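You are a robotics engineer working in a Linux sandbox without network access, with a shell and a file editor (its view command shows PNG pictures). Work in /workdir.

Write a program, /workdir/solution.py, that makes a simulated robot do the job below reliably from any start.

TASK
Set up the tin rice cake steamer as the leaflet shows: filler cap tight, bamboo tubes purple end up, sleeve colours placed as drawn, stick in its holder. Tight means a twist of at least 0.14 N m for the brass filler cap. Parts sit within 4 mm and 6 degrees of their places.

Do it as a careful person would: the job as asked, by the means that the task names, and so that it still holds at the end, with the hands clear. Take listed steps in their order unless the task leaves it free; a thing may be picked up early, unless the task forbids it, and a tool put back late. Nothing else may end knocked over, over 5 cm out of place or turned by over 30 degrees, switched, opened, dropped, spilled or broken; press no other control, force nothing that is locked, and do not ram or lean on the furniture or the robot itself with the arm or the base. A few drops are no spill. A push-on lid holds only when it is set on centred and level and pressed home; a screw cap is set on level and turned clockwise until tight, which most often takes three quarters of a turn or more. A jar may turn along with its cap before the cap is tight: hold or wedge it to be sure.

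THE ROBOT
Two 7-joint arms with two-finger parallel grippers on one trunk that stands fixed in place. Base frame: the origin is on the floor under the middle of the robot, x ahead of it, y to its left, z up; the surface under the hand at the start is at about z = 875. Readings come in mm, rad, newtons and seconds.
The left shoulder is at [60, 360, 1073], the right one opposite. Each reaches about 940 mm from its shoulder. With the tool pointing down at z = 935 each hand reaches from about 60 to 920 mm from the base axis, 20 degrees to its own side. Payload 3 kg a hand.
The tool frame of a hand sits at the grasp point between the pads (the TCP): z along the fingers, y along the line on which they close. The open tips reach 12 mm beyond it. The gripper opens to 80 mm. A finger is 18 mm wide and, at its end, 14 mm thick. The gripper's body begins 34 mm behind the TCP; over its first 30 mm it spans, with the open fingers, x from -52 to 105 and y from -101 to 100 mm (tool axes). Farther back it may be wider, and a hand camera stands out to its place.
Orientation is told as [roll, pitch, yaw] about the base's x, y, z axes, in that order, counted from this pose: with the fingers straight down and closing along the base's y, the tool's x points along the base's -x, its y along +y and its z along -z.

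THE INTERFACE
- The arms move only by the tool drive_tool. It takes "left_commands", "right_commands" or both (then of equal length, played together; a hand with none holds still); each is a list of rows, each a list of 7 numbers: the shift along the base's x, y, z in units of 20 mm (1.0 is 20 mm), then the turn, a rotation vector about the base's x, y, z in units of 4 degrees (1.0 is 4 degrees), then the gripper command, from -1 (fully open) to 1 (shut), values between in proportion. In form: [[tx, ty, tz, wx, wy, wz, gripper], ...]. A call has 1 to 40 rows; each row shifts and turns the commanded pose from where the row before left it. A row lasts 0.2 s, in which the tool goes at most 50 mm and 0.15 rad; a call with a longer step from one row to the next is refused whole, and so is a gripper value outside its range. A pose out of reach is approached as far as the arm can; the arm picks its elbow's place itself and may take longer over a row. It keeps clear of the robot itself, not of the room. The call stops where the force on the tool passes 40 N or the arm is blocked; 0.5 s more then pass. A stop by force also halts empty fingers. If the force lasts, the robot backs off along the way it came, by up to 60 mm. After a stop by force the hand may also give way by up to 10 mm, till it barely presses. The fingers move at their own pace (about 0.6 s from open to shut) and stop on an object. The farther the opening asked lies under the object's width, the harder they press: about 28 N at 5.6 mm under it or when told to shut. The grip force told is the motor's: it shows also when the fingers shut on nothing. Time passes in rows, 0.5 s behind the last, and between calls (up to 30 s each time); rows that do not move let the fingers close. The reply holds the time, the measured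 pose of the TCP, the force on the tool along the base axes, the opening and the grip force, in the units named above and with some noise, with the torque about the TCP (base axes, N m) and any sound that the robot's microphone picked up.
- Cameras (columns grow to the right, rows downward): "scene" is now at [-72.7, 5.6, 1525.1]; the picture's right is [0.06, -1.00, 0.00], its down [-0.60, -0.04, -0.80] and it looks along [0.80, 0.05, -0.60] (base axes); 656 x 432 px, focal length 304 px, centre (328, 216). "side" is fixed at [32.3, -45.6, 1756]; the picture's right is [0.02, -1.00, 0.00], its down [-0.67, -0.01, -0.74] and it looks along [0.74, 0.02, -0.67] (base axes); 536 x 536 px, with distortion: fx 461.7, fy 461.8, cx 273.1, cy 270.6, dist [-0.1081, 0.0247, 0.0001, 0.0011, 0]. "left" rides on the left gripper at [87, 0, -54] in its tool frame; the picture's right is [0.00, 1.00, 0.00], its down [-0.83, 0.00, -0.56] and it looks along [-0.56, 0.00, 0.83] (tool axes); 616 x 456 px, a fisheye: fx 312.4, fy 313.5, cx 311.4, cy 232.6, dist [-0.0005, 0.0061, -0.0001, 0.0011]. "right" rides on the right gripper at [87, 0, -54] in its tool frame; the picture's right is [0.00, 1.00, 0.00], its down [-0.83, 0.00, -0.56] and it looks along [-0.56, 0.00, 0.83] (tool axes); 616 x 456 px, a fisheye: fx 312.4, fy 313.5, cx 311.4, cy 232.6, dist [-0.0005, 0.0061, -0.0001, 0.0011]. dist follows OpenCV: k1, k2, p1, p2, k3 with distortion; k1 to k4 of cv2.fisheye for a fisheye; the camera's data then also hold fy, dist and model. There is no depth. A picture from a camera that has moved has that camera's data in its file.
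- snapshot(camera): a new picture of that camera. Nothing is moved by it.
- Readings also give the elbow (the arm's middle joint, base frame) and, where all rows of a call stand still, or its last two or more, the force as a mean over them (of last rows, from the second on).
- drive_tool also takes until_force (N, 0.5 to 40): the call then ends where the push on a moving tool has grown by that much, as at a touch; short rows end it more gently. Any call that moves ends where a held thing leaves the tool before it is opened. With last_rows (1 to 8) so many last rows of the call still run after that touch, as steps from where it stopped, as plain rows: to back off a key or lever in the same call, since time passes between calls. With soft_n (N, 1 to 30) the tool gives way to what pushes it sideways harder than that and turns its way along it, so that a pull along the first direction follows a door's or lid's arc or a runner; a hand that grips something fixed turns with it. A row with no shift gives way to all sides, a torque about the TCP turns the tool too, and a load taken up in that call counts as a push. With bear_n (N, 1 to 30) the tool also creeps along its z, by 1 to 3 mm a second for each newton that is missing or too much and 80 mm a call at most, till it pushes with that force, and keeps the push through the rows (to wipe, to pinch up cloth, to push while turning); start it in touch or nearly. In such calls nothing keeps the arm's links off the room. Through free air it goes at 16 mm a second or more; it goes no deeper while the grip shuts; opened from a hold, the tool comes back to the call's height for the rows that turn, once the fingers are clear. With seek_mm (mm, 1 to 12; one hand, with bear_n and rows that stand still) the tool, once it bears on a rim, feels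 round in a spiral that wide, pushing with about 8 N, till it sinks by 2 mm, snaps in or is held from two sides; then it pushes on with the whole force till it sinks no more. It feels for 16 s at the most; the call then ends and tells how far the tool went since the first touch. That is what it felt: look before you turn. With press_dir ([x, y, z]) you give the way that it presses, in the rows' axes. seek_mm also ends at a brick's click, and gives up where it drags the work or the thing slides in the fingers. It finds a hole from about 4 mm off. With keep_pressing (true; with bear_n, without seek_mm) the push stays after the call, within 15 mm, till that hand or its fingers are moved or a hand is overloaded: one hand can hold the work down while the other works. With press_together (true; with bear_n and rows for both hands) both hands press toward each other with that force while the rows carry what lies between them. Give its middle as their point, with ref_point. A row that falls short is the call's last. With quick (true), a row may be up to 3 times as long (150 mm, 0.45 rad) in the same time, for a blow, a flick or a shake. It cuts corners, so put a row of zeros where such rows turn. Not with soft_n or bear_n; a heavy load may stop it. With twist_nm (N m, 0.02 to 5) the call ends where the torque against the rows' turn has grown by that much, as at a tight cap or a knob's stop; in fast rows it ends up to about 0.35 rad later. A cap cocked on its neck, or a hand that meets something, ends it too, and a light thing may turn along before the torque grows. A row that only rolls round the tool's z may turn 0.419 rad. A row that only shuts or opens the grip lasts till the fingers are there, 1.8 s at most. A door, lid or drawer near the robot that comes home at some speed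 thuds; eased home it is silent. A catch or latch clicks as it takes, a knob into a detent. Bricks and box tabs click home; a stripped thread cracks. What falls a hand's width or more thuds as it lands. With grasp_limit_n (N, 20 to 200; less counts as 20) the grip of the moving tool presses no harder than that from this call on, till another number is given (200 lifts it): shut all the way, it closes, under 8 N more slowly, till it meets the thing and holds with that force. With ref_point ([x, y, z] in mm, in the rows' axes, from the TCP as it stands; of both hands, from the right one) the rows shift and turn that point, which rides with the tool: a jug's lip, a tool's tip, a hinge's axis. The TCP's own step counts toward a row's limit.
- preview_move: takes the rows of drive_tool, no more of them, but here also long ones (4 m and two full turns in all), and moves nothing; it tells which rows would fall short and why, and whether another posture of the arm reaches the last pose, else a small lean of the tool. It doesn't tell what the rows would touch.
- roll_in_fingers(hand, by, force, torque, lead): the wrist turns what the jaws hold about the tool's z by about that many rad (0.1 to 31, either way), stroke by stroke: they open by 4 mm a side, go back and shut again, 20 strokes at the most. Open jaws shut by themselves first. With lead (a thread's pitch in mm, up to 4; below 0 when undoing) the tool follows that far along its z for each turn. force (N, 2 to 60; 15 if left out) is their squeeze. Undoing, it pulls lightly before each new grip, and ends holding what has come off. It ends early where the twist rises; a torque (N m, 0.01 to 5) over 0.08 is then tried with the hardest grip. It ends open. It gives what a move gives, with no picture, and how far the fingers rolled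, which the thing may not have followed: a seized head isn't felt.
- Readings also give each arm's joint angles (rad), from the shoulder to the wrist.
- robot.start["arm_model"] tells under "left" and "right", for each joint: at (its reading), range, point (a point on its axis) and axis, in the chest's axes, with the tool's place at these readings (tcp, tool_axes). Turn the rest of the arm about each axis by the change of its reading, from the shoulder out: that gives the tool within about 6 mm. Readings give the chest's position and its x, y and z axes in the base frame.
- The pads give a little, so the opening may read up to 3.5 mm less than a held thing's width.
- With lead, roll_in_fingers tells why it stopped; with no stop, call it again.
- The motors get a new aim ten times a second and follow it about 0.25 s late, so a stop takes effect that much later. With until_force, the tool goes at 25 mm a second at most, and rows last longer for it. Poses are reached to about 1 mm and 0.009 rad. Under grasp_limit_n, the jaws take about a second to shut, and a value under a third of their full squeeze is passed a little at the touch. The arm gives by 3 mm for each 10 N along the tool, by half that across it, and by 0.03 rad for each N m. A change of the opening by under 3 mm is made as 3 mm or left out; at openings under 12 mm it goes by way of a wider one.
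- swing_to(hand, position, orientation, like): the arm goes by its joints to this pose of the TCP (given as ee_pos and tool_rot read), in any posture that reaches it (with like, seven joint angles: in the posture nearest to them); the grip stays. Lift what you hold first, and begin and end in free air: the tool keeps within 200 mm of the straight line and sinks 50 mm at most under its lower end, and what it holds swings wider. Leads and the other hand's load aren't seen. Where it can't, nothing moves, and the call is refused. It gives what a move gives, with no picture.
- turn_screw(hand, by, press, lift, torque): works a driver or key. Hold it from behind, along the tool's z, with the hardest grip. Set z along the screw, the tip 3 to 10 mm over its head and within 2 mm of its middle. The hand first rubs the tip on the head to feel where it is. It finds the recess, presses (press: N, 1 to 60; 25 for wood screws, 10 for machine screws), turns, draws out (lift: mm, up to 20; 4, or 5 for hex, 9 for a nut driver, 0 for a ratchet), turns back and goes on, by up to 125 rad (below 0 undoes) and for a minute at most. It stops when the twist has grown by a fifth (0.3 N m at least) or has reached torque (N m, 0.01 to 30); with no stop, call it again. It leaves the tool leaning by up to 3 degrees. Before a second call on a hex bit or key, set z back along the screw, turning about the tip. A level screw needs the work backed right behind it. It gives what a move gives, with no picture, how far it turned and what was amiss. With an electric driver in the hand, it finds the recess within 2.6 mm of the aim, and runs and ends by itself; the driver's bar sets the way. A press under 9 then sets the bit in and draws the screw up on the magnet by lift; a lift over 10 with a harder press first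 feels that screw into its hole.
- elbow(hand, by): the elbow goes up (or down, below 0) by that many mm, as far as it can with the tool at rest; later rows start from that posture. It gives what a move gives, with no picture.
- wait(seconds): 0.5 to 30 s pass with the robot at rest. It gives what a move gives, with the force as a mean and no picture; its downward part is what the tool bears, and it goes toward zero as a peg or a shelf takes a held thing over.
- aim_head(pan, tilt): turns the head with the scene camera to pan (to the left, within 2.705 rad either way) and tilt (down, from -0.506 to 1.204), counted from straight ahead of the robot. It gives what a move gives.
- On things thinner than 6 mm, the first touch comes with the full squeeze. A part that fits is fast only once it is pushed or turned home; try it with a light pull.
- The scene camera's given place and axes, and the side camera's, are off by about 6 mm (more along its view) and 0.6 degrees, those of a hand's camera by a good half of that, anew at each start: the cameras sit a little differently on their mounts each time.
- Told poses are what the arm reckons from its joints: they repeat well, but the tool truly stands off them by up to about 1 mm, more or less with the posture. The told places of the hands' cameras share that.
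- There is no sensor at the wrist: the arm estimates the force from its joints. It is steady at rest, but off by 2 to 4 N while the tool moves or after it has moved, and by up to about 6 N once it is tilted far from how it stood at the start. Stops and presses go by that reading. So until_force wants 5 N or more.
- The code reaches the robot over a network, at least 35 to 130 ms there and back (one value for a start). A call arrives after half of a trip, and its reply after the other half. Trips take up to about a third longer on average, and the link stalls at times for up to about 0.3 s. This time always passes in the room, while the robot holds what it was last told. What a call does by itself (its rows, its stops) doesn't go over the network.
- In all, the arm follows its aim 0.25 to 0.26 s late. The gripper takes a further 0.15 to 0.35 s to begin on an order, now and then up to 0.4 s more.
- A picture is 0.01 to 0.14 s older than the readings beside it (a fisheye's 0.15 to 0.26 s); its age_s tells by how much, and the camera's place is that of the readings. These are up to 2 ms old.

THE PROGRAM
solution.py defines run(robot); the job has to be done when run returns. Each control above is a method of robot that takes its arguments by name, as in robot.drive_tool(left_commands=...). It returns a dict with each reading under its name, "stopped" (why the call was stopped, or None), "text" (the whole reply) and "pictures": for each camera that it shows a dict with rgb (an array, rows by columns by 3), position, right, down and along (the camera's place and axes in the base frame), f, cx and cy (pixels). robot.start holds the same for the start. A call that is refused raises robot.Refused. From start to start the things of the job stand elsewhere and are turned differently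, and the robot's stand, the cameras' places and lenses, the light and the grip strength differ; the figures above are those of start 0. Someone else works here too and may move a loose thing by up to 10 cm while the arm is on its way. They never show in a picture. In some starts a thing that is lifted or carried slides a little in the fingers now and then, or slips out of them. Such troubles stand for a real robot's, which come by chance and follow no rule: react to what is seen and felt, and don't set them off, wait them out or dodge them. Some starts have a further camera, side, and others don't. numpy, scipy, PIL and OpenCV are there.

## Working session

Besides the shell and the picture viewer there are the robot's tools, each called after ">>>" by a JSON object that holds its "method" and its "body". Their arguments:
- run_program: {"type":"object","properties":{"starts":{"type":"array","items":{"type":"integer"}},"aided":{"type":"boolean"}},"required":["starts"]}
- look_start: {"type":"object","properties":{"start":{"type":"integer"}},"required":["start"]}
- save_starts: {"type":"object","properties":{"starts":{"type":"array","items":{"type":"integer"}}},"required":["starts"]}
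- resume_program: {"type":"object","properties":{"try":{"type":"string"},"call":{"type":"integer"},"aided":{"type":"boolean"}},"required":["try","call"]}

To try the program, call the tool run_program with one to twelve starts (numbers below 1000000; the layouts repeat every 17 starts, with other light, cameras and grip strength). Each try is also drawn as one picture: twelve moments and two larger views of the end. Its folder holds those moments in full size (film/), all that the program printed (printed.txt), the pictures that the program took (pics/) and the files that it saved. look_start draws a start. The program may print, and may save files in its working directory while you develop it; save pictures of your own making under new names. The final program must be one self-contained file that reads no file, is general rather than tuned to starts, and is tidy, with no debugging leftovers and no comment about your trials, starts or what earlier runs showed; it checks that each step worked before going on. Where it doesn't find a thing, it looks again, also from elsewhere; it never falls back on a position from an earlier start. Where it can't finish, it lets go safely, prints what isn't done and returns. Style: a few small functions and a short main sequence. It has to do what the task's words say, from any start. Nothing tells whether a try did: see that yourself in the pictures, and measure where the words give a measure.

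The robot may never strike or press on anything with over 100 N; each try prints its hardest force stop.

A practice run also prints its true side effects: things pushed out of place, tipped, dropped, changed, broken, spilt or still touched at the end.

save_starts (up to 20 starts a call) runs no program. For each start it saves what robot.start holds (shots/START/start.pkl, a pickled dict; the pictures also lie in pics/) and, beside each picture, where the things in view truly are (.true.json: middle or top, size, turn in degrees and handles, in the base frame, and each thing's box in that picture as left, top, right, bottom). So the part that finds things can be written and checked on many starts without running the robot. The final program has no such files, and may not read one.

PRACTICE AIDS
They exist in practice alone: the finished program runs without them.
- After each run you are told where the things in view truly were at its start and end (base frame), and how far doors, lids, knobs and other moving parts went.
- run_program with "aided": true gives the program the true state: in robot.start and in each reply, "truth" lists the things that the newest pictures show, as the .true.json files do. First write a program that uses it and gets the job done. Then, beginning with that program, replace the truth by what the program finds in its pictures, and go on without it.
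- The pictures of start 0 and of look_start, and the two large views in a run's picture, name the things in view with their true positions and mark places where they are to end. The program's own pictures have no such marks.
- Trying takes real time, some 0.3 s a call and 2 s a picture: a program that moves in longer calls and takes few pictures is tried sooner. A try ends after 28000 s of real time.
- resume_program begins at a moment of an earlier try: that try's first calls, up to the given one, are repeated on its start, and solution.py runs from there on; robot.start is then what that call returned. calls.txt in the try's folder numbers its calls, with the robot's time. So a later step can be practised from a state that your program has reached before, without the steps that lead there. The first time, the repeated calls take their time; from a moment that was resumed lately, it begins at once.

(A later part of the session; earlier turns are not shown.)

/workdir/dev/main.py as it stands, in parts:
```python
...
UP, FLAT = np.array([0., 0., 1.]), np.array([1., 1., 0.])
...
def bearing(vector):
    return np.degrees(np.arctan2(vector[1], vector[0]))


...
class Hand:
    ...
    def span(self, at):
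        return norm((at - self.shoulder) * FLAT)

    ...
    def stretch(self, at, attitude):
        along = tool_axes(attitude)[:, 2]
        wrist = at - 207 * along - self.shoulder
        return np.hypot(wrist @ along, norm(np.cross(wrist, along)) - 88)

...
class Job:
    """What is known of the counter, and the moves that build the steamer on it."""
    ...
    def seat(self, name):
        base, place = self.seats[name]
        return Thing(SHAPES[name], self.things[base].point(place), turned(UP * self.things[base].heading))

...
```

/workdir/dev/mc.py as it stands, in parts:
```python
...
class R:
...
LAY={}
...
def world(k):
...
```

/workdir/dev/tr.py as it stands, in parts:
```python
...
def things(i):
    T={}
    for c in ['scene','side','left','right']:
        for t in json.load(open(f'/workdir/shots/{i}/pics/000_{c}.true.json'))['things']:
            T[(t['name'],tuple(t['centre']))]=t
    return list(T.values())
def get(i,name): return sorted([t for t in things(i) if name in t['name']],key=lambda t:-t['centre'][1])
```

```bash
cd /workdir; sed -n 780,1100p dev/main.py
```

```text
        """List the poses in which the hand may take a thing, the better first. Aslant, it can be tipped upright."""
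        height, width, leans = thing.shape.grip
        if thing.shape is LID:
            return self.socket_grips(hand, thing) if aslant else self.front_grips(hand, thing)
        if thing.lying:
            way, shares = bearing(thing.axes[:, 2]), (1, .55, .2) if thing.shape is TUBE and not aslant else (1,)
            points = [thing.point(share * height * UP) + UP * max(0, 16.5 - width / 2) for share in shares]
            attitudes = [(-48, 0)] if aslant else list(product((0, 15, -15, -30, -45), (0, 180)))
            poses = [(at, (hand.unwound(at, way + back), lean)) for at in points for lean, back in attitudes]
            return [pose for pose in poses if hand.allows(*pose)]
        at = thing.point(height * UP)
        return [(at, (heading, lean)) for lean in leans for heading in hand.headings(at)]

    def front_grips(self, hand, lid):
        """List the grips on the lid's front socket in which the hand will clear the leaflet when it puts the lid on."""
        height, width, leans = LID.grip
        pairs = [[(pose.point((*SOCKETS[2], height)), (wrapped(pose.heading - 90), lean))
                  for pose in (lid, self.seat('lid'))] for lean in leans]
        return [here for here, there in pairs if hand.room(*there, [self.things['leaflet']], width + 12) > 2]

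    def socket_grips(self, hand, lid):
        """List the grips on any socket, however the lid leans. The fingers close in line with the lid's middle."""
        (height, _, leans), grips = LID.grip, []
        for askew, lean, socket, side in product((0, -10, 10, -20, 20, -30, 30), leans, SOCKETS, (90, -90)):
            at, heading = lid.point((*socket, height)), bearing(lid.axes @ (*socket, 0)) + side + askew
            ahead, across, up = lid.axes[:, 2] @ turned(UP * heading)
            if abs(across) < .08:
                grips.append((at, (hand.unwound(at, heading), lean - bearing((up, ahead)))))
        return grips

    def rate(self, hand, thing, others, aslant=False):
        """Rate the best of the poses in which the hand may take a thing."""
        grips, opening = self.grips(hand, thing, aslant), thing.shape.grip[1] + 14
        return max((hand.merit(*grip, 60, others, opening) for grip in grips), default=-50)

    def make_room(self, hand, name):
        """If it is the sleeves that hem a part in, move them away, the nearer first, till there is room."""
        thing = self.things[name]
        sleeves = [other for other in PARTS if other.endswith('sleeve') and other not in self.fitted]
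        for sleeve in sorted(sleeves, key=lambda other: norm(self.things[other].middle - thing.middle)):
            if self.rate(hand, thing, self.others(name)) > 3 or self.rate(hand, thing, self.others(name, *sleeves)) < 2:
                return
            if not self.things[sleeve].lying:
                helper = self.nearer(self.things[sleeve].at)
                self.pick(helper, sleeve)
                self.set_aside(helper, sleeve, SIDING)

    def check_load(self, hand, view):
        """See how the load sits in the fingers, and make sure that it has not slid too far out of them."""
        thing = hand.load
        thing.at, thing.axes = refind_held(view, thing, hand.at, hand.axes[:, 1])
        hand.carry(thing)
        if thing.local(hand.at)[2] > thing.shape.grip[0] + 8 or view.likeness(thing)[0] < thing.shape.least / 2:
            raise Mishap('it has slid too far in the fingers')

    def pick(self, hand, name, aslant=False):
        """Take a part after a close look at it, lift it and see how it sits."""
        if not name.endswith('sleeve'):
            self.make_room(hand, name)
        thing = self.things[name]
        width = thing.shape.grip[1]
        at, attitude = self.choose(hand, self.grips(hand, thing, aslant), 60, self.others(name), width + 14)
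        hand.open(width + 14)
        self.travel(hand, at + 55 * UP, attitude)
        if not self.sight([hand.look()], name, 14, LOOSE):
            thing.lost = True
            raise Mishap('it is no longer there')
        at = self.things[name].point(thing.local(at))
        turn = turn_between(thing.axes, self.things[name].axes)[2] * (thing.shape.keyed or thing.lying)
        thing = self.things[name]
        hand.move(at + 35 * UP, (attitude[0] + turn, attitude[1]))
        if hand.move(at, step=8, until_force=8) and hand.at[2] > at[2] + 6:
            raise Mishap('the fingers met something')
        hand.grip(width)
        hand.carry(thing)
        hand.origin = thing.at, hand.attitude
        hand.move(hand.at + 45 * UP, step=15)
        self.check_load(hand, hand.look())

    def release(self, hand):
        hand.open(hand.load.shape.grip[1] + 12)
        hand.move(hand.at + 60 * UP, step=15, rest=1)

    def put_down(self, hand, at, attitude):
        for nudge in NUDGES:
            self.travel(hand, at + nudge + 38 * UP, attitude)
            hand.move(at + nudge - 18 * UP, step=3, until_force=6)
            if hand.at[2] < at[2] + 14:
                return self.release(hand)
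        raise Mishap('it came down on something')

    def set_aside(self, hand, name, places=RELAY):
        """Stand the load on a free spot near where the lid lay, which both hands reach."""
        others, spots = self.others(name), self.spare + places
        gaps = np.array([min(60, *(thing.distance(at[None]) for thing in others)) for at in spots])
        merits = gaps - .01 * norm(places - places.mean(0), axis=1)
        stances = [pose for at in best_first(spots[gaps > 28], merits[gaps > 28])[:3] for pose in hand.stances(at)]
        self.put_down(hand, *self.choose(hand, stances, 50, others, SHAPES[name].grip[1] + 12))
        self.things[name] = self.things[name].standing(TRAY)

    def lay_aside(self, name):
        """Carry a lying part to where the lid lay, and lay it so that there is room to take it aslant."""
        shape, others, options, merits = SHAPES[name], self.others(name), [], []
        hand, taker = self.nearer(self.things[name].point(UP * shape.grip[0])), self.nearer(self.spare)
        self.pick(hand, name)
        toward = bearing(taker.shoulder - self.spare)
        for offset, turn in product(grid(30, 15) * (.5, 1, 0), range(-180, 180, 15)):
            thing = laid(shape, self.spare + offset, toward + turn)
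            heading = hand.unwound(thing.at, hand.attitude[0] + toward + turn - bearing(hand.load.axes[:, 2]))
            pose = hand.placing(thing.at, (heading, hand.attitude[1]))
            if hand.allows(*pose) and hand.room(*pose, others) > 2:
                options.append(pose)
                merits.append(self.rate(taker, thing, others, aslant=True) - .02 * (norm(offset) + abs(turn)))
        self.put_down(hand, *self.choose(hand, best_first(options, merits), 50, others, shape.grip[1] + 12))
        thing = self.things[name]
        found = self.examine(laid(shape, thing.middle * FLAT + TRAY * UP, bearing(thing.axes[:, 2])), others)
        if not found:
            thing.lost = True
            raise Mishap('it has rolled away')
        self.things[name] = found

    def take_fallen(self, name):
        """Take a fallen part so that it can be tipped upright, and give the hand that holds it."""
        hand = self.nearer(self.spare)
        for _ in range(4):
            thing = self.things[name]
            if norm(thing.middle - self.spare) < 70 and self.rate(hand, thing, self.others(name), aslant=True) > 2:
                self.pick(hand, name, aslant=True)
                return hand
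            self.lay_aside(name)
        raise Mishap('there is no room to stand it up')

    def restore_lid(self):
        """Lay the lid flat on its first spot again, turned so that the left hand can take it."""
        lid, others = self.things['lid'], self.others('lid')
        hand = max((self.right, self.left), key=lambda hand: self.rate(hand, lid, others, aslant=True))
        self.pick(hand, 'lid', aslant=True)
        hand.move(hand.at + (self.spare - lid.at) * FLAT / 2, step=15)      # out from under the boiler's handle
        stances = [hand.upright(self.spare, hand.matching(self.things['boiler']) + turn) for turn in (25, 10, 40, -5)]
        self.put_down(hand, *self.choose(hand, stances, 50, others, LID.grip[1] + 12))
        self.things['lid'] = self.things['lid'].standing(TRAY)

    def fetch(self, name):
        """Bring a part into the hand that is to put it in, and give that hand."""
        hand, thing = self.right if name == 'stick' else self.left, self.things[name]
        far = hand.span(thing.at) > max(hand.span(self.spare) + 10, self.right.span(thing.at))
        if thing.lying and name == 'stick':
            return self.take_fallen(name)
        if name == 'lid' and norm(thing.at - self.spare) > 20:
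            self.restore_lid()
        elif thing.lying:
            self.set_aside(self.take_fallen(name), name)
        elif far and name not in ('lid', 'stick'):
            self.pick(self.right, name)
            self.set_aside(self.right, name)
        self.pick(hand, name)
        return hand

    def take_aim(self, hand, name, heading):
        """Look at the load and its base from the side. Give the mouth of its place, and the heading to go in with."""
        base, thing, seat = self.seats[name][0], hand.load, self.seat(name)
        depth = thing.shape.entry[0]
        asides = sorted(polar(50, heading + np.array([-90, 90])), key=lambda way: way @ (seat.at - hand.shoulder))
        if name == 'lid':       # with the camera over the boiler's middle
            asides = [polar(CAMERA[0], heading) + polar(50, seat.heading)]
        poses = [hand.upright(seat.at + (depth + 12) * UP + aside, heading) for aside in asides]
        self.travel(hand, *max(poses, key=lambda pose: min(3, hand.merit(*pose, 0, self.others(name)))))
        view = hand.look()
        self.check_load(hand, view)
        if not self.sight([view], base, 8, LOOSE if base in TUBES else LEVEL, doubt=.5):
            raise Mishap(f'the {base} is not where it was')
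        seat = self.seat(name)
        mouth = seat.at + depth * self.things[base].axes[:, 2]
        return mouth, hand.matching(seat) if thing.shape.keyed else heading

    def insert(self, hand, name):
        """Lower the load into its place and let go; on a miss, try a little off."""
        shape, seat, others = SHAPES[name], self.seat(name), self.others(name, self.seats[name][0])
        depth, slide = shape.entry
        options = [hand.upright(seat.at, hand.matching(seat))] if shape.keyed else hand.stances(seat.at + slide * UP)
        _, (heading, _) = self.choose(hand, options, depth - slide + 12, others, shape.grip[1] + 12)
        for nudge in NUDGES:
            mouth, heading = self.take_aim(hand, name, heading)
            hand.move(*hand.upright(mouth + nudge + 10 * UP, heading))
            goal = hand.at - (10 + depth - slide) * UP
            touched = hand.move(goal if slide else goal - 9 * UP, step=3, until_force=9 if name == 'lid' else 6)
            if (touched or slide) and hand.at[2] < goal[2] + min(4, depth / 2):
                if name == 'stick':
                    hand.move(hand.at + UP)     # eases the pressure, which would make it lean in its holder
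                return self.release(hand)
            hand.move(hand.upright(mouth + nudge + 12 * UP, heading)[0], step=10)
        raise Mishap('it does not go in')

    def clear_hands(self):
        """Put back what is held, let go and lift the hands."""
        self.robot.wait(seconds=1.5)
        for hand in (self.left, self.right):
            with tolerated('While putting it back'):
                if hand.load:
                    self.put_down(hand, *hand.placing(*hand.origin))
            if hand.load:
                hand.load.lost = True
            hand.open(max(hand.opening, min(80, hand.read('width') + 12)))
            with tolerated('While lifting the hand'):
                if hand.at[2] < 1160:
                    hand.move(hand.at + 50 * UP, step=10, until_force=15)

    # -- the steps

    def install(self, name):
        if norm((self.things[name].at - self.seat(name).at) * FLAT) > 30 or not self.in_place(name):
            if name == 'lid':
                self.measure_boiler()
            self.refresh()
            self.insert(self.fetch(name), name)
            if not self.in_place(name):
                raise Mishap('it is not in its place')
        self.fitted.append(name)
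        self.follow_lid()

    @contextmanager
    def boiler_held(self):
        """Keep the boiler from turning: the right hand holds it by the stick's holder till the left one is clear."""
        hand, other, attitude = self.right, self.left, (self.things['boiler'].heading + 50, 45)
        view = self.look_at(hand, self.things['holder'].at, attitude[0], 210, lean=20)
        if not self.sight([view], 'holder', 8, LEVEL, doubt=.6):
            raise Mishap('the holder is not where it was')
        at = self.things['holder'].at - polar(4, attitude[0]) - 14 * UP
        back = at - 80 * tool_axes(attitude)[:, 2]
        hand.open(36)
        self.travel(hand, back, attitude)
        try:
            if hand.move(at, step=8, until_force=10):
                raise Mishap('the fingers met the boiler')
            hand.grip(17)
            yield
        finally:
            other.open(max(38, other.opening))
            other.move(other.at + 60 * UP * (other.at[2] < 1100), step=15, rest=1)
            hand.open(36)
            hand.move(back, step=15)

    def twist(self):
        """Turn on in small steps and give the mean torque on the cap, as the difference that letting go makes."""
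        hand, torques = self.left, []
        for _ in range(6):
            hand.move(hand.at, hand.attitude - (2, 0), rest=0, twist_nm=1)
            torques.append(hand.read('wrist_torque')[2])
        hand.open(38)
        hand.move(hand.at, rest=4)
        return np.mean(torques) - hand.read('wrist_torque')[2]

    def screw_down(self, at):
        """Turn the cap stroke by stroke, till it has twice in a row borne more than the torque asked for."""
        hand, torques = self.left, [0]
        for _ in range(20):
            if hand.move(at, STROKE[0], step=8, turn=8, rest=2, until_force=10 if hand.at[2] > at[2] + 10 else 25):
                raise Mishap('the fingers met something')
            hand.grip(CAP.grip[1])
            if torques[-1] > .1 or hand.move(at - .7 * UP, STROKE[1], rest=1, twist_nm=.3):
                torques.append(self.twist())
                if min(torques[-2:]) > TIGHT:
                    return
            else:
                hand.open(38)
        raise Mishap('it does not get tight')

    def tighten(self):
        with self.boiler_held():
            self.left.open(38)
            self.travel(self.left, self.things['cap'].at + 85 * UP, STROKE[0], alone=False)
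            if not self.sight([self.left.look()], 'lid', 8, LEVEL, doubt=.5):
                raise Mishap('the lid is not where it was')
            at = self.seat('pipe').at + 21 * UP
            self.left.move(at + 30 * UP)
            self.screw_down(at)
        self.seats['cap'] = ('pipe', (0, 0, -11))
        if not self.in_place('cap'):
            raise Mishap('it is not screwed down')

    def attempt(self, title, step, *arguments):
        """Carry out a step, beginning it anew after a mishap, and tell whether it was done."""
        for count in range(TRIES):
            try:
                if count and self.fitted:
                    self.inspect()
                step(*arguments)
                return True
            except (Mishap, self.robot.Refused) as mishap:
                print(f'{title}: {mishap}')
                self.clear_hands()
        return False


def steps(job):
    yield 'find the parts', job.survey
    yield 'read the leaflet', job.read_leaflet
    yield 'put on the lid', job.install, 'lid'
    yield 'put on the cap', job.install, 'cap'
    yield 'tighten the cap', job.tighten
    for name in (*TUBES, *(name for name in job.seats if name.endswith('sleeve')), 'stick'):
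        yield f'put in the {name}', job.install, name


def run(robot):
    job = Job(robot)
    for title, *step in steps(job):
        if not job.attempt(title, *step):
            print(f'Not done: {title}, and all that follows it.')
            break
    else:
        print('The steamer is set up.')
    for hand in (job.left, job.right):
        with tolerated('While clearing the hands'):
            job.park(hand)
```

```bash
cd /workdir; sed -n '/STEP put.*stick/,$p' runs/058_start204/out.txt | grep -v ' r0 ' | grep -v 'by refresh' | cut -c1-200 | awk '!(/SEE stick/ && c++%6)' | head -80; grep STEP runs/058_start204/out.txt
```

```text
STEP put in the stick 950.2 cpu 76
   CHOOSE right [ 805.8 -312.6 1039.7] [ 3.6 28. ] room 111.5 stretch 597
   SEE stick #95 right r14 0.29 LOW by pick [ 817.3 -321.1  880.4] d[11.3 -8.5 -0.3] tilt 4.5 ERR [ 4.6 -3.2 -0.4] tt 0 0.0s
   SEE stick #95 right r14 0.71 by pick [ 817.4 -309.7  880.4] d[11.4  2.9 -0.3] tilt 3.4 ERR [ 4.4  2.  -0.2] tt 0 0.0s
   LOAD stick #96 right 0.71 tcp in thing [  0.3  -1.9 158.2] tilt 0.5 w 15.4 ERR [ 1.3  1.6 -0.1] tt 1
   PREVIEW right [ 711.9  231.7 1057.3] [42.3 27.8] (row 7: the arm is stretched; short by 25.0 mm and 0.035 rad; another posture of the arm reaches the last pose
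   PREVIEW right [ 711.8  231.5 1057.3] [32.3 27.8] (row 7: the arm is stretched; short by 27.0 mm and 0.017 rad; another posture of the arm reaches the last pose
   PREVIEW right [ 711.9  231.8 1057.3] [52.3 27.8] (row 7: the arm is stretched; short by 28.0 mm and 0.035 rad; another posture of the arm reaches the last pose
   PREVIEW right [ 711.7  231.4 1057.3] [22.3 27.8] (row 7: the arm is stretched; short by 36.0 mm and 0.017 rad; no clear posture reaches the last pose from here
   PREVIEW right [ 711.9  231.9 1057.3] [62.3 27.8] (row 7: the arm is stretched; short by 35.0 mm and 0.07 rad; no clear posture reaches the last pose from here;
   PREVIEW right [ 711.9  232.1 1057.3] [72.3 27.8] (row 7: the arm is stretched; short by 46.0 mm and 0.105 rad; no clear posture reaches the last pose from here
   PREVIEW right [ 711.6  231.3 1057.3] [12.3 27.8] (row 7: the arm is stretched; short by 48.0 mm and 0.017 rad; no clear posture reaches the last pose from here
   PREVIEW right [ 711.9  232.2 1057.3] [82.3 27.8] (row 7: the arm is stretched; short by 60.0 mm and 0.157 rad; no clear posture reaches the last pose from here
  MISHAP choose: there is no room for the right hand
put in the stick: there is no room for the right hand
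   STOP right put_down [ 808.7 -312.  1038.4] to [ 809.1 -312.1 1019.9] [ 3.5 28.2] F [-1.   1.3  1.9] w 15.4 stopped in row 15 (right hand): the force on  
   SEE rim #97 left r12 0.64 by inspect [781.1 298.4 973. ] d[ 0.1 -0.2  0. ] tilt 0.0  0.2s
   SEE rim #97 left r12 0.63 by inspect [781.2 299.  973. ] d[0.3 0.3 0. ] tilt 0.0  0.2s
   SEE rim #97 left r12 0.64 by inspect [781.1 298.4 973. ] d[ 0.2 -0.2 -0. ] tilt 0.0  0.2s
   SHORT left travel [ 518.4  380.5 1210.5] to [ 520.  380. 1210.] [ 0.  -0.1] F [ 0.  -1.3  0.5] w 80.0  [-0.419, -0.34, 0.316, 2.054, 0.105, 1.414, -0.136]
   CHOOSE right [ 808.2 -310.1 1039.1] [ 3.8 28. ] room 110.9 stretch 599
   SEE stick #100 right r14 0.73 by pick [ 824.8 -312.   880.7] d[15.4 -0.   0.6] tilt 3.4 ERR [ 7.7  1.  -0.9] tt 3 0.0s
   SHORT right pick [ 816.6 -313.9 1037.3] to [ 816.8 -313.9 1039. ] [ 3.8 27.8] F [0.5 0.  1.4] w 29.4  [0.002, 0.469, 0.066, 1.674, -0.045, 0.517, 0.023]
   LOAD stick #101 right 0.67 tcp in thing [  0.1  -0.8 156.5] tilt 2.9 w 15.4 ERR [ 1.1  1.5 -0.6] tt 3
   PREVIEW right [ 713.2  229.8 1055.5] [42.3 30.6] (row 7: the arm is stretched; short by 7.0 mm and 0.0 rad; another posture of the arm reaches the last pose)
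   PREVIEW right [ 712.8  229.5 1055.5] [32.3 30.6] (row 7: the arm is stretched; short by 10.0 mm and 0.0 rad; another posture of the arm reaches the last pose)
   PREVIEW right [ 713.5  230.1 1055.5] [52.3 30.6] (row 7: the arm is stretched; short by 11.0 mm and 0.017 rad; another posture of the arm reaches the last pose
   PREVIEW right [ 712.4  229.3 1055.5] [22.3 30.6] (row 7: the arm is stretched; short by 17.0 mm and 0.017 rad; another posture of the arm reaches the last pose
   PREVIEW right [ 713.7  230.5 1055.5] [62.3 30.6] (row 7: the arm is stretched; short by 20.0 mm and 0.035 rad; another posture of the arm reaches the last pose
   PREVIEW right [ 712.   229.1 1055.5] [12.3 30.6] (row 7: the arm is stretched; short by 30.0 mm and 0.0 rad; another posture of the arm reaches the last pose)
   PREVIEW right [ 713.9  231.  1055.5] [72.3 30.6] (row 7: the arm is stretched; short by 34.0 mm and 0.07 rad; no clear posture reaches the last pose from here;
   PREVIEW right [ 714.   231.4 1055.5] [82.3 30.6] (row 7: the arm is stretched; short by 50.0 mm and 0.122 rad; no clear posture reaches the last pose from here
  MISHAP choose: there is no room for the right hand
put in the stick: there is no room for the right hand
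   STOP right put_down [ 825.7 -314.5 1065.7] to [ 825.7 -314.1 1018.3] [ 3.8 27.8] F [0.7 2.6 0.5] w 15.4 stopped in row 6 (right hand): the force on t 
   STOP right put_down [ 827.3 -314.2 1065.6] to [ 827.5 -314.1 1018.3] [ 3.8 27.8] F [-0.5 -0.7  0.1] w 15.4 stopped in row 6 (right hand): the force on t 
   STOP right put_down [ 824.  -314.1 1065.7] to [ 823.9 -314.1 1018.3] [ 3.8 27.8] F [-1.   0.6  1.7] w 15.4 stopped in row 6 (right hand): the force on t 
   STOP right put_down [ 826.  -311.7 1065.5] to [ 825.7 -312.3 1018.3] [ 3.8 27.8] F [-0.2  2.6  0.1] w 15.4 stopped in row 6 (right hand): the force on t 
   STOP right put_down [ 825.1 -315.7 1065.5] to [ 825.7 -315.9 1018.3] [ 3.8 28.2] F [0.3 1.4 1. ] w 15.4 stopped in row 6 (right hand): the force on t 
While putting it back: it came down on something
   SEE rim #102 left r12 0.65 by inspect [780.8 298.6 973.1] d[-0.2  0.1  0.1] tilt 0.0  0.2s
   SEE rim #102 left r12 0.62 by inspect [781.2 299.2 973.1] d[0.2 0.8 0.1] tilt 0.0  0.2s
   SEE rim #102 left r12 0.65 by inspect [780.8 298.6 973.1] d[-0.2  0.1  0.1] tilt 0.0  0.2s
   SEE stick #105 right r300 0.21 LOW by search [ 763.8 -342.3  881.3] d tilt 0.1 ERR [-184.2  -27.1   87.8] tt 88 2.1s
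   PREVIEW right [1019.5 -313.4  892.7] [180. -45.] (row 2: the arm is stretched; short by 6.0 mm and 0.087 rad; no clear posture reaches the last pose from here)
   PREVIEW right [1019.5 -313.4  892.7] [180. -30.] (row 2: the arm is stretched; short by 7.0 mm and 0.105 rad; no clear posture reaches the last pose from here)
   PREVIEW right [1019.5 -313.4  892.7] [ 0. 15.] (row 3: the arm is stretched; short by 28.0 mm and 0.175 rad; no clear posture reaches the last pose from here
   PREVIEW right [1019.5 -313.4  892.7] [180. -15.] (row 2: the arm is stretched; short by 8.0 mm and 0.122 rad; no clear posture reaches the last pose from here)
   PREVIEW right [1019.5 -313.4  892.7] [0. 0.] (row 3: the arm is stretched; short by 26.0 mm and 0.175 rad; no clear posture reaches the last pose from here
   PREVIEW right [1019.5 -313.4  892.7] [180.   0.] (row 2: the arm is stretched; short by 9.0 mm and 0.14 rad; no clear posture reaches the last pose from here)
   PREVIEW right [1019.5 -313.4  892.7] [180.  15.] (row 2: the arm is stretched; short by 11.0 mm and 0.157 rad; no clear posture reaches the last pose from here
   PREVIEW right [1019.5 -313.4  892.7] [  0. -15.] (row 3: the arm is stretched; short by 24.0 mm and 0.175 rad; no clear posture reaches the last pose from here
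  MISHAP choose: there is no room for the right hand
put in the stick: there is no room for the right hand
   SEE rim #109 left r12 0.64 by inspect [781.  298.6 973.1] d[0.2 0.  0.1] tilt 0.0  0.2s
   SEE rim #109 left r12 0.61 by inspect [781.7 299.5 973.1] d[0.9 0.9 0.1] tilt 0.0  0.2s
   SEE rim #109 left r12 0.65 by inspect [781.  298.6 973.1] d[0.2 0.  0.1] tilt 0.0  0.2s
   POSTURE left [-0.761, -0.398, 0.595] [0.197, -0.325, -0.206] [ 520.1  380.  1209.7] [0.1 0.1]
   SHORT right travel [ 744.9 -314.5 1181.5] to [ 744.8 -313.4 1182.9] [0.  9.8] F [-1.7  0.6 -0.7] w 79.6  [-0.396, 0.346, 0.574, 1.428, -0.216, 1.255, 0.185]
   PREVIEW right [1019.5 -313.4  892.7] [180. -45.] (row 4: the arm is stretched; short by 9.0 mm and 0.07 rad; no clear posture reaches the last pose from here)
   PREVIEW right [1019.5 -313.4  892.7] [180. -30.] (row 5: the arm is stretched; short by 25.0 mm and 0.209 rad; no clear posture reaches the last pose from here
   PREVIEW right [1019.5 -313.4  892.7] [ 0. 15.] (row 3: the arm is stretched; short by 29.0 mm and 0.0 rad; no clear posture reaches the last pose from here)
   PREVIEW right [1019.5 -313.4  892.7] [180. -15.] (row 5: the arm is stretched; short by 19.0 mm and 0.157 rad; no clear posture reaches the last pose from here
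   PREVIEW right [1019.5 -313.4  892.7] [0. 0.] (row 3: the arm is stretched; short by 72.0 mm and 0.035 rad; no clear posture reaches the last pose from here
   PREVIEW right [1019.5 -313.4  892.7] [180.   0.] (row 5: the arm is stretched; short by 14.0 mm and 0.122 rad; no clear posture reaches the last pose from here
   PREVIEW right [1019.5 -313.4  892.7] [180.  15.] (row 6: the arm is stretched; short by 29.0 mm and 0.244 rad; no clear posture reaches the last pose from here
   PREVIEW right [1019.5 -313.4  892.7] [  0. -15.] (row 2: the arm is stretched; short by 30.0 mm and 0.035 rad; no clear posture reaches the last pose from here
  MISHAP choose: there is no room for the right hand
put in the stick: there is no room for the right hand
   SEE rim #112 left r12 0.63 by inspect [781.1 298.5 973. ] d[ 0.1 -0.1  0. ] tilt 0.0  0.2s
   SEE rim #112 left r12 0.63 by inspect [781.3 299.1 973. ] d[0.3 0.5 0. ] tilt 0.0  0.2s
   SEE rim #112 left r12 0.63 by inspect [781.1 298.6 973. ] d[ 0.1 -0.1  0. ] tilt 0.0  0.3s
   PREVIEW right [1019.5 -313.4  892.7] [180. -45.] (row 4: the arm is stretched; short by 9.0 mm and 0.07 rad; no clear posture reaches the last pose from here)
   PREVIEW right [1019.5 -313.4  892.7] [180. -30.] (row 5: the arm is stretched; short by 25.0 mm and 0.209 rad; no clear posture reaches the last pose from here
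   PREVIEW right [1019.5 -313.4  892.7] [ 0. 15.] (row 3: the arm is stretched; short by 28.0 mm and 0.0 rad; no clear posture reaches the last pose from here)
   PREVIEW right [1019.5 -313.4  892.7] [180. -15.] (row 5: the arm is stretched; short by 19.0 mm and 0.157 rad; no clear posture reaches the last pose from here
   PREVIEW right [1019.5 -313.4  892.7] [0. 0.] (row 3: the arm is stretched; short by 72.0 mm and 0.035 rad; no clear posture reaches the last pose from here
   PREVIEW right [1019.5 -313.4  892.7] [180.   0.] (row 5: the arm is stretched; short by 14.0 mm and 0.122 rad; no clear posture reaches the last pose from here
   PREVIEW right [1019.5 -313.4  892.7] [180.  15.] (row 6: the arm is stretched; short by 28.0 mm and 0.244 rad; no clear posture reaches the last pose from here
   PREVIEW right [1019.5 -313.4  892.7] [  0. -15.] (row 2: the arm is stretched; short by 30.0 mm and 0.035 rad; no clear posture reaches the last pose from here
STEP find the parts 0.0 cpu 0
STEP read the leaflet 88.3 cpu 32
STEP put on the lid 96.7 cpu 33
STEP put on the cap 240.0 cpu 44
STEP tighten the cap 318.8 cpu 48
STEP put in the left tube 493.5 cpu 49
STEP put in the right tube 566.0 cpu 54
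STEP put in the front tube 638.8 cpu 58
STEP put in the yellow sleeve 712.5 cpu 63
STEP put in the blue sleeve 791.3 cpu 67
STEP put in the red sleeve 873.7 cpu 71
STEP put in the stick 950.2 cpu 76
```

```bash
cd /workdir; cat dev/mc2.py; cat dev/x_move.py; cat dev/ed0.py; cat dev/build; sed -n 1,40p dev/tr.py
```

```text
"""Geometry-only Monte Carlo: the mover shifts the boiler; which step fails?"""
import sys,numpy as np,collections,io,contextlib
import mc
from mc import *
STATE=dict(job=None)
def move(self,to,attitude=None,**k):
    j=STATE['job']; att=self.attitude if attitude is None else np.array(attitude,float); to=np.array(to,float)
    who=sys._getframe(1).f_code.co_name
    if who=='travel': who=sys._getframe(2).f_code.co_name
    if j and 'until_force' in k and who=='insert': to=to+9*UP*(not self.load.shape.entry[1])
    if j:
        for s in (.5,1):
            a=self.attitude+s*(att-self.attitude); p=self.at+s*(to-self.at)
            if s<1 and norm(to-self.at)>40: continue
            if self.stretch(p,a)>719: raise Mishap(f'REACH {who} {self.side}')
            if self.room(p,a,[j.things['leaflet']],self.opening or 30)<-3: raise Mishap(f'HIT {who} {self.side}')
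        rel=(att[0]-bearing(to-self.shoulder))*self.outward
        if not -209<rel<119: raise Mishap(f'WRIST {who}')
    mc.move(self,to,att)
    return who=='insert' and 'until_force' in k or 'twist_nm' in k
Hand.move=move
Hand.reaches=lambda s,h,l,a: max(s.stretch(h,a),s.stretch(l,a))<716 and -209<(a[0]-bearing(l-s.shoulder))*s.outward<119
def travel(s,h,to,att,alone=True): h.move(to,att)
Job.travel=travel
Job.twist=lambda s:1
def in_place(s,name): s.inspect(); return True
Job.in_place=in_place; Job.refresh=lambda s:None
Job.sight=lambda *a,**k:True
def one(seed):
    rng=np.random.default_rng(seed); k=int(rng.choice(list(LAY))); STATE['job']=None; j=world(k)
    T=LAY[k]; j.fitted=[]
    for n in ('pipe','holder'): del j.things[n]
    for n in ('lid','boiler'): j.things[n]=Thing(SHAPES[n],T[n][0],np.array(T[n][1]))
    b=j.things['boiler']; at0=b.at.copy()
    pts=np.vstack([(x,y,z)+polar(r,np.arange(0,360,20)) for x,y,r,lo,hi,_ in (*BOILER.solids,*BOILER.bulk) for z in (lo,hi)])
    for _ in range(500):
        d=polar(rng.uniform(50,100),rng.uniform(0,360)); b.at=at0+d
        l=j.tray.local(b.point(polar(80,np.arange(0,360,10))))
        if not ((abs(l[:,0])<100)&(abs(l[:,1])<220)).any() and j.things['leaflet'].local(b.point(pts))[:,1].max()<-59+14: break
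    STATE['job']=j
    for hand in (j.left,j.right): mc.move(hand,hand.home,(0,0))
    try:
        for title,f,*a in list(steps(j))[2:]:
            with contextlib.redirect_stdout(io.StringIO()): f(*a)
    except Mishap as m: return f'{title}: {m}',seed,k,d[:2].round().tolist(),b.at[:2].round().tolist()
    return 'ok',seed,k,d[:2].round().tolist(),b.at[:2].round().tolist()
if __name__=='__main__':
    F=collections.defaultdict(list)
    with Pool(2) as p:
        for r in p.imap_unordered(one,range(int(sys.argv[1]))): F[r[0]].append(r[1:])
    for k,v in F.items(): print(k,len(v),[(s,tuple(map(int,d)),int(a[0])) for s,_,d,a in v[:10]])

_rng=np.random.default_rng(SEED); _done=set()
def _shift(job,stage):
    if stage in _done: return 0*UP
    _done.add(stage); d=polar(_rng.uniform(35,80),_rng.uniform(120,330)); print('SHIFT',stage,d)
    for n in ('boiler','pipe','holder',*job.fitted):
        if n in job.things: job.things[n].at=job.things[n].at+d
    return d
_fetch=Job.fetch
def fetch(self,name):
    if name in ('lid','cap','right tube'): _shift(self,name)
    return _fetch(self,name)
Job.fetch=fetch
_hb=Job.hold_boiler
def hold_boiler(self):
    if 'hold' not in _done:
        _s=Job.sight
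        def sight(self,*a,**k):
            r=_s(self,*a,**k); _shift(self,'hold'); Job.sight=_s; return r
        Job.sight=sight
    return _hb(self)
Job.hold_boiler=hold_boiler
_steps=steps
def steps(job):
    for s in _steps(job):
        if 'front tube' in s[0]: return
        yield s
s=open('/workdir/dev/main.py').read()
def rep(a,b,n=1):
    global s
    assert s.count(a)==n,(s.count(a),a)
    s=s.replace(a,b)
def between(a,b,new):
    global s
    i=s.index(a); j=s.index(b,i) if b else len(s); s=s[:i]+new+s[j:]
import atexit,sys
def done(): open('/workdir/dev/main.py','w').write(s)
#!/bin/sh
cd /workdir; cat dev/main.py dev/tail.py > solution.py; dev/py -c "import solution" && wc -l dev/main.py
import json
def things(i):
    T={}
    for c in ['scene','side','left','right']:
        for t in json.load(open(f'/workdir/shots/{i}/pics/000_{c}.true.json'))['things']:
            T[(t['name'],tuple(t['centre']))]=t
    return list(T.values())
def get(i,name): return sorted([t for t in things(i) if name in t['name']],key=lambda t:-t['centre'][1])
```

```bash
cd /workdir; cat dev/mc.py; dev/py - <<'E'
import tr,numpy as np,os
for i in sorted(int(x) for x in os.listdir('shots'))[:17]:
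    t=[np.array(x['centre']) for x in tr.get(i,'tube')]; s=tr.get(i,'stick')
    if len(t)!=3 or not s: print(i,len(t)); continue
    u=(t[2]-t[0])[:2]; L=np.linalg.norm(u); u/=L; d=np.array(s[0]['centre'][:2])-t[0][:2]
    print(i,round(L,1),round(d@u,1),round(d@[-u[1],u[0]],1))
E
```

```text
"""Geometry-only Monte Carlo: the mover shifts one loose part; can every part still be fetched?"""
import sys,json,glob,pickle,numpy as np,collections,io,contextlib
import main as M
from main import *
from multiprocessing import Pool
class R:
    Refused=KeyError
    start=pickle.load(open('/workdir/shots/0/start.pkl','rb'))
def move(self,to,attitude=None,**k):
    if attitude is not None: self.attitude=np.array(attitude,float)
    self.at,self.axes=np.array(to,float),tool_axes(self.attitude)
    if self.load: self.load.at,self.load.axes=self.at+self.axes@self.hold.at,self.axes@self.hold.axes
    return False
def opn(self,o): self.opening,self.load=o,None; self.reply={**self.reply,self.side+'_width':o}
def grip(self,w): opn(self,w)
Hand.move=move; Hand.open=opn; Hand.grip=grip; Hand.look=lambda s:None; Hand.relax=lambda s:None
Hand.reaches=lambda s,h,l,a: max(s.stretch(h,a),s.stretch(l,a))<712
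Job.sight=lambda *a,**k:True; Job.check_load=lambda *a:None
Job.travel=lambda s,h,to,att,alone=True: h.move(to,att)
Job.make_way=lambda *a:None
LAY={}
for f in sorted(glob.glob('/workdir/runs/04[24]_*/log.json')):
    k=int(f.split('start')[1].split('/')[0])%17
    L=json.load(open(f)); e=[e for e in L if 'rack' in e['things'] and 'read_leaflet' in e['caller']]
    if e and 'start67' not in f or '044' in f: LAY[k]=e[0]['things']
def world(k):
    j=Job(R()); T=LAY[k]
    for n,(at,ax) in T.items():
        if n!='rack': j.things[n]=Thing(SHAPES[n],at,np.array(ax))
    tubes=[j.things[n] for n in TUBES]
    j.things['rack']=rack_under(tubes,j.things['stick'])
    j.spare=j.things['lid'].at.copy()
    j.seats.update({c+' sleeve':(t,(0,0,24)) for c,t in zip(('yellow','blue','red'),TUBES)})
    u=unit((tubes[0].at-tubes[2].at)*FLAT); j.tray=Thing(LID,j.spare-118*u,turned(UP*(bearing(u)-90)))
    j.things['lid']=j.seat('lid'); j.fitted=['lid']; j.follow_lid()
    return j
def shift(j,name,rng):
    t=j.things[name]; r=t.shape.solids[0][2]
    for _ in range(300):
        at=t.at+polar(rng.uniform(50,100),rng.uniform(0,360)); l=j.tray.local(at)
        pts=np.array([at+UP*z for z in (5,20)])
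        if abs(l[0])<96-r and abs(l[1])<216-r and all(o.distance(pts)>r+(0 if o is j.things['rack'] else 2) for o in j.others(name)):
            t.at=at; return True
ORDER=['cap',*TUBES,'yellow sleeve','blue sleeve','red sleeve','stick']
def one(seed):
    rng=np.random.default_rng(seed); k=int(rng.choice(list(LAY))); j=world(k)
    when,who=CASES[seed%len(CASES)]
    if who=='any': who=str(rng.choice(list(SLEEVES)))+' sleeve'
    n0=[0]; sa=Job.set_aside
    for name in ORDER:
        try:
            if name==when:
                if who=='relay':
                    j.pick(j.right,name); j.set_aside(j.right,name); shift(j,name,rng); moved=name
                else: shift(j,who,rng); moved=who
                where=j.tray.local(j.things[moved].at)[:2].round()
            with contextlib.redirect_stdout(io.StringIO()):
                h=j.fetch(name)
        except Mishap as m: return (when,CASES[seed%len(CASES)][1]),f'{name}: {m}',seed,k,locals().get('where')
        h.load=None; j.fitted.append(name); j.follow_lid()
        for hand in (j.left,j.right): hand.move(hand.home,(0,0))
    return (when,CASES[seed%len(CASES)][1]),None,seed,k,None
CASES=[('cap','cap'),('cap','any'),('cap','relay'),('left tube','any'),('left tube','relay'),('yellow sleeve','any'),('yellow sleeve','relay')]
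if __name__=='__main__':
    if len(sys.argv)>2: CASES[:]=[CASES[i] for i in eval(sys.argv[2])]
    C=collections.Counter(); F=collections.defaultdict(list)
    with Pool(2) as p:
        for case,err,seed,k,where in p.imap_unordered(one,range(int(sys.argv[1]))):
            C[case]+=1
            if err: F[case,err].append((seed,k,where is not None and where.tolist()))
    print(len(LAY),dict(C))
    for k,v in F.items(): print(k,len(v),v[:12])
0 112.1 158.0 -1.6
1 112.0 158.0 -1.8
2 112.1 158.0 -1.6
3 112.0 159.0 -2.0
4 112.2 158.3 -1.5
5 112.4 158.6 -1.3
6 112.3 158.5 -1.7
7 112.0 158.1 -1.8
8 112.0 158.0 -0.8
9 112.0 159.0 -1.2
10 112.0 158.1 -2.8
11 112.0 158.0 -2.0
12 112.0 158.0 -2.0
13 112.2 159.1 -1.5
14 112.1 158.2 -2.4
15 112.0 158.0 -2.2
16 112.0 159.0 -2.0
```

```bash
cd /workdir; time timeout 560 dev/py dev/mc2.py 140
```

```text
ok 121 [(0, (61, 16), 744), (1, (33, -63), 696), (2, (25, -60), 708), (3, (20, -59), 682), (4, (75, -11), 772), (5, (-90, -9), 611), (7, (94, 3), 765), (8, (-64, 26), 633), (9, (-51, -39), 689), (10, (29, -53), 691)]
tighten the cap: REACH tighten left 6 [(6, (69, -5), 809), (16, (59, 40), 797), (36, (55, -43), 791), (38, (-12, -61), 750), (76, (76, 41), 813), (129, (49, -37), 787)]
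tighten the cap: HIT screw_down left 8 [(13, (56, 29), 745), (20, (44, 31), 732), (25, (10, 49), 673), (46, (-8, 53), 655), (70, (19, 70), 687), (88, (26, 50), 689), (92, (-32, 43), 709), (103, (25, 56), 763)]
put on the lid: REACH take_aim left 3 [(40, (79, -30), 817), (116, (90, -25), 852), (121, (29, -58), 791)]
put in the stick: there is no room for the right hand 1 [(80, (50, 12), 738)]
put on the lid: there is no room for the left hand 1 [(113, (35, 45), 797)]
real	6m20.591s
user	10m27.905s
sys	2m6.999s
```

```bash
cd /workdir; dev/py - <<'E'
from mc import *
j=Job(R()); h=j.right
for at,att,short in (([711.9,231.7,1057.3],(42.3,27.8),25),([711.8,231.5,1057.3],(22.3,27.8),36),([713.2,229.8,1055.5],(42.3,30.6),7),([713.2,229.8,1055.5],(32.3,30.6),10),([713.2,229.8,1055.5],(42.3,33),None),([713.2,229.8,1055.5],(42.3,38),None)):
    at=np.array(at); print(att,short,[round(h.stretch(at+z*UP,att)) for z in (0,72)])
for k in sorted(LAY):
    j=world(k); s=j.seat('stick').at; h=j.right; b=bearing(s-h.shoulder)
    print(k,j.things['boiler'].at[:2].round(),round(h.span(s)),[round(h.stretch(s+(159+72)*UP,(b,l))) for l in (28,33,38)])
E
grep -h "SEE boiler.*by search" runs/0[3-5]*/out.txt | head -30; grep -l "boiler has moved" runs/0[3-5]*/out.txt runs/0[3-5]*/printed.txt 2>/dev/null
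```

```text
(42.3, 27.8) 25 [717, 733]
(22.3, 27.8) 36 [722, 739]
(42.3, 30.6) 7 [708, 724]
(32.3, 30.6) 10 [710, 725]
(42.3, 33) None [702, 717]
(42.3, 38) None [689, 703]
0 [736. 252.] 816 [671, 655, 641]
1 [740. 244.] 815 [671, 655, 640]
2 [663. 243.] 757 [615, 599, 584]
3 [738. 190.] 780 [637, 621, 606]
4 [668. 186.] 724 [584, 568, 553]
5 [698. 237.] 779 [635, 620, 605]
6 [662. 248.] 760 [618, 602, 587]
7 [682. 253.] 777 [634, 618, 604]
8 [689. 306.] 820 [675, 659, 645]
9 [671. 197.] 730 [590, 574, 559]
10 [683. 199.] 740 [599, 583, 568]
11 [674. 196.] 732 [591, 575, 560]
12 [665. 250.] 763 [620, 604, 590]
13 [655. 209.] 728 [587, 571, 556]
14 [761. 154.] 776 [633, 617, 603]
15 [668. 196.] 727 [587, 571, 556]
16 [700. 235.] 780 [637, 621, 606]
   SEE boiler #1 left r3 0.67 by search [736.4 249.4 878. ] d[-0.   0.2  0. ] tilt 0.6 ERR [ 0.8 -3.3  3. ] tt 0 dyaw 0.1 0.8s
   SEE boiler #1 left r3 0.72 by search [660.1 241.1 872. ] d[ 1.1 -1.5 -3.8] tilt 0.1 ERR [-5. -4. -3.] tt 0 dyaw -0.2 0.8s
   SEE boiler #1 left r3 0.67 by search [737.6 189.7 878.5] d[-0.5  0.6  0.1] tilt 0.3 ERR [-0.6 -2.   3.5] tt 0 dyaw 0.6 0.8s
   SEE boiler #1 left r3 0.65 by search [689.7 251.5 873.3] d[ 0.8  1.4 -1. ] tilt 0.2 ERR [ 3.5 -1.6 -1.7] tt 0 dyaw -0.0 0.8s
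   SEE boiler #1 left r3 0.73 by search [660.3 240.8 871.6] d[-0.5 -0.2 -2.1] tilt 0.2 ERR [-4.9 -4.1 -3.4] tt 0 dyaw -0.2 1.0s
   SEE boiler #1 left r3 0.72 by search [657.  207.7 873.2] d[ 0.2  0.3 -0.9] tilt 0.4 ERR [-2.4 -3.1 -1.8] tt 0 dyaw -0.1 0.8s
   SEE boiler #1 left r3 0.68 by search [737.5 189.9 878.4] d[-0.5  0.7  0.2] tilt 0.4 ERR [-0.6 -1.8  3.4] tt 0 dyaw 0.4 0.8s
   SEE boiler #1 left r3 0.71 by search [657.5 253.2 874.5] d[-1.1 -0.5 -1.8] tilt 0.2 ERR [ 0.3  2.2 -0.5] tt 0 dyaw -0.5 0.8s
   SEE boiler #1 left r3 0.65 by search [689.6 251.5 873.3] d[ 1.2  0.9 -1.1] tilt 0.1 ERR [ 3.4 -1.6 -1.7] tt 0 dyaw -0.1 0.8s
   SEE boiler #1 left r3 0.73 by search [671.9 193.2 868.9] d[ 0.4  0.6 -3.1] tilt 0.3 ERR [ 2.6 -0.7 -6.1] tt 0 dyaw 0.0 1.1s
   SEE boiler #1 left r3 0.68 by search [735.9 249.4 878.5] d[-0.   0.4  0.1] tilt 0.5 ERR [ 0.5 -3.2  3.5] tt 0 dyaw 0.2 1.2s
   SEE boiler #1 left r3 0.72 by search [660.2 241.  871.9] d[ 1.6 -1.3 -4. ] tilt 0.2 ERR [-5.  -4.  -3.1] tt 0 dyaw -0.2 0.8s
   SEE boiler #1 left r3 0.68 by search [737.7 189.9 878.3] d[-0.4  0.7  0. ] tilt 0.4 ERR [-0.5 -1.8  3.3] tt 0 dyaw 0.6 1.2s
   SEE boiler #1 left r3 0.65 by search [689.5 251.6 873.3] d[ 1.3  0.8 -1.2] tilt 0.1 ERR [ 3.4 -1.6 -1.7] tt 0 dyaw -0.1 0.8s
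   SEE boiler #1 left r3 0.73 by search [654.6 233.9 877.8] d[-1.  -0.7 -0.3] tilt 0.7 ERR [-7.3 -4.3  2.8] tt 0 dyaw -0.0 0.7s
   SEE boiler #1 left r3 0.70 by search [672.7 187.2 875.1] d[-0.5  0.4 -0.4] tilt 0.3 ERR [ 2.7 -0.5  0.1] tt 0 dyaw -0.6 0.8s
   SEE boiler #1 left r3 0.69 by search [688.3 309.2 875.8] d[ 0.7  0.1 -0.7] tilt 0.1 ERR [0.4 2.2 0.8] tt 0 dyaw 0.2 0.8s
   SEE boiler #1 left r3 0.69 by search [685.7 194.6 868.8] d[ 1.6 -1.  -2.9] tilt 0.5 ERR [ 3.7 -7.9 -6.2] tt 0 dyaw -0.4 0.8s
   SEE boiler #1 left r3 0.70 by search [679.  197.7 870.5] d[ 0.8  0.4 -1.8] tilt 0.2 ERR [-0.1  1.9 -4.5] tt 0 dyaw -0.4 0.7s
   SEE boiler #1 left r3 0.73 by search [659.6 211.4 872.6] d[-0.4 -0.  -1.2] tilt 0.3 ERR [ 0.6  0.7 -2.4] tt 0 dyaw -0.0 0.8s
   SEE boiler #1 left r3 0.66 by search [760.5 149.7 872.3] d[ 0.7  0.3 -1.1] tilt 0.2 ERR [-0.4 -2.1 -2.7] tt 0 dyaw -0.1 0.7s
   SEE boiler #1 left r3 0.72 by search [662.6 192.1 872.6] d[-0.5 -0.1 -1.5] tilt 0.3 ERR [-4.3 -2.6 -2.4] tt 0 dyaw -0.0 0.7s
   SEE boiler #1 left r3 0.67 by search [706.4 235.7 878. ] d[0.1 0.3 0.2] tilt 0.2 ERR [ 3.3 -0.3  3. ] tt 0 dyaw 0.1 0.7s
   SEE boiler #1 left r3 0.67 by search [739.8 242.5 875.1] d[ 0.2  0.6 -0.6] tilt 0.2 ERR [2.6 0.6 0.1] tt 0 dyaw -0.8 0.7s
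   SEE boiler #1 left r3 0.68 by search [688.5 309.4 875.7] d[ 0.7  0.5 -0.6] tilt 0.1 ERR [0.5 2.3 0.7] tt 0 dyaw 0.2 0.7s
   SEE boiler #1 left r3 0.69 by search [685.4 194.6 868.8] d[ 1.3 -0.8 -2.6] tilt 0.5 ERR [ 3.6 -7.8 -6.2] tt 0 dyaw -0.3 0.7s
   SEE boiler #1 left r3 0.69 by search [678.7 198.1 870.8] d[ 1.1  0.7 -2. ] tilt 0.0 ERR [-0.2  2.1 -4.2] tt 0 dyaw -0.3 0.7s
   SEE boiler #26 left r3 0.38 LOW by search [468.3 457.7 875.3] d[0.4 3.  0.1] tilt 0.1 ERR [-276.8  255.7    0.3] tt 0 dyaw -174.4 0.7s
   SEE boiler #30 left r3 0.36 LOW by search [745.6 202.  874.8] d[-1.1  0.9  0.1] tilt 0.1 ERR [ 0.7 -0.  -0.2] tt 0 dyaw 0.0 0.7s
   SEE boiler #32 left r3 0.38 LOW by search [745.1 200.8 874.5] d[ 0.1 -0.5 -0.6] tilt 0.3 ERR [ 0.2 -0.8 -0.5] tt 0 dyaw 0.4 0.7s
runs/035_start28/out.txt
runs/037_start28/out.txt
runs/037_start44/out.txt
runs/037_start47/out.txt
runs/037_start48/out.txt
runs/038_start60/out.txt
runs/044_start79/out.txt
runs/047_start84/out.txt
runs/053_start84/out.txt
runs/057_start101/out.txt
runs/058_start204/out.txt
runs/037_start28/printed.txt
runs/037_start44/printed.txt
runs/037_start47/printed.txt
runs/037_start48/printed.txt
runs/038_start60/printed.txt
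runs/044_start79/printed.txt
runs/051_start101/printed.txt
runs/053_start84/printed.txt
```

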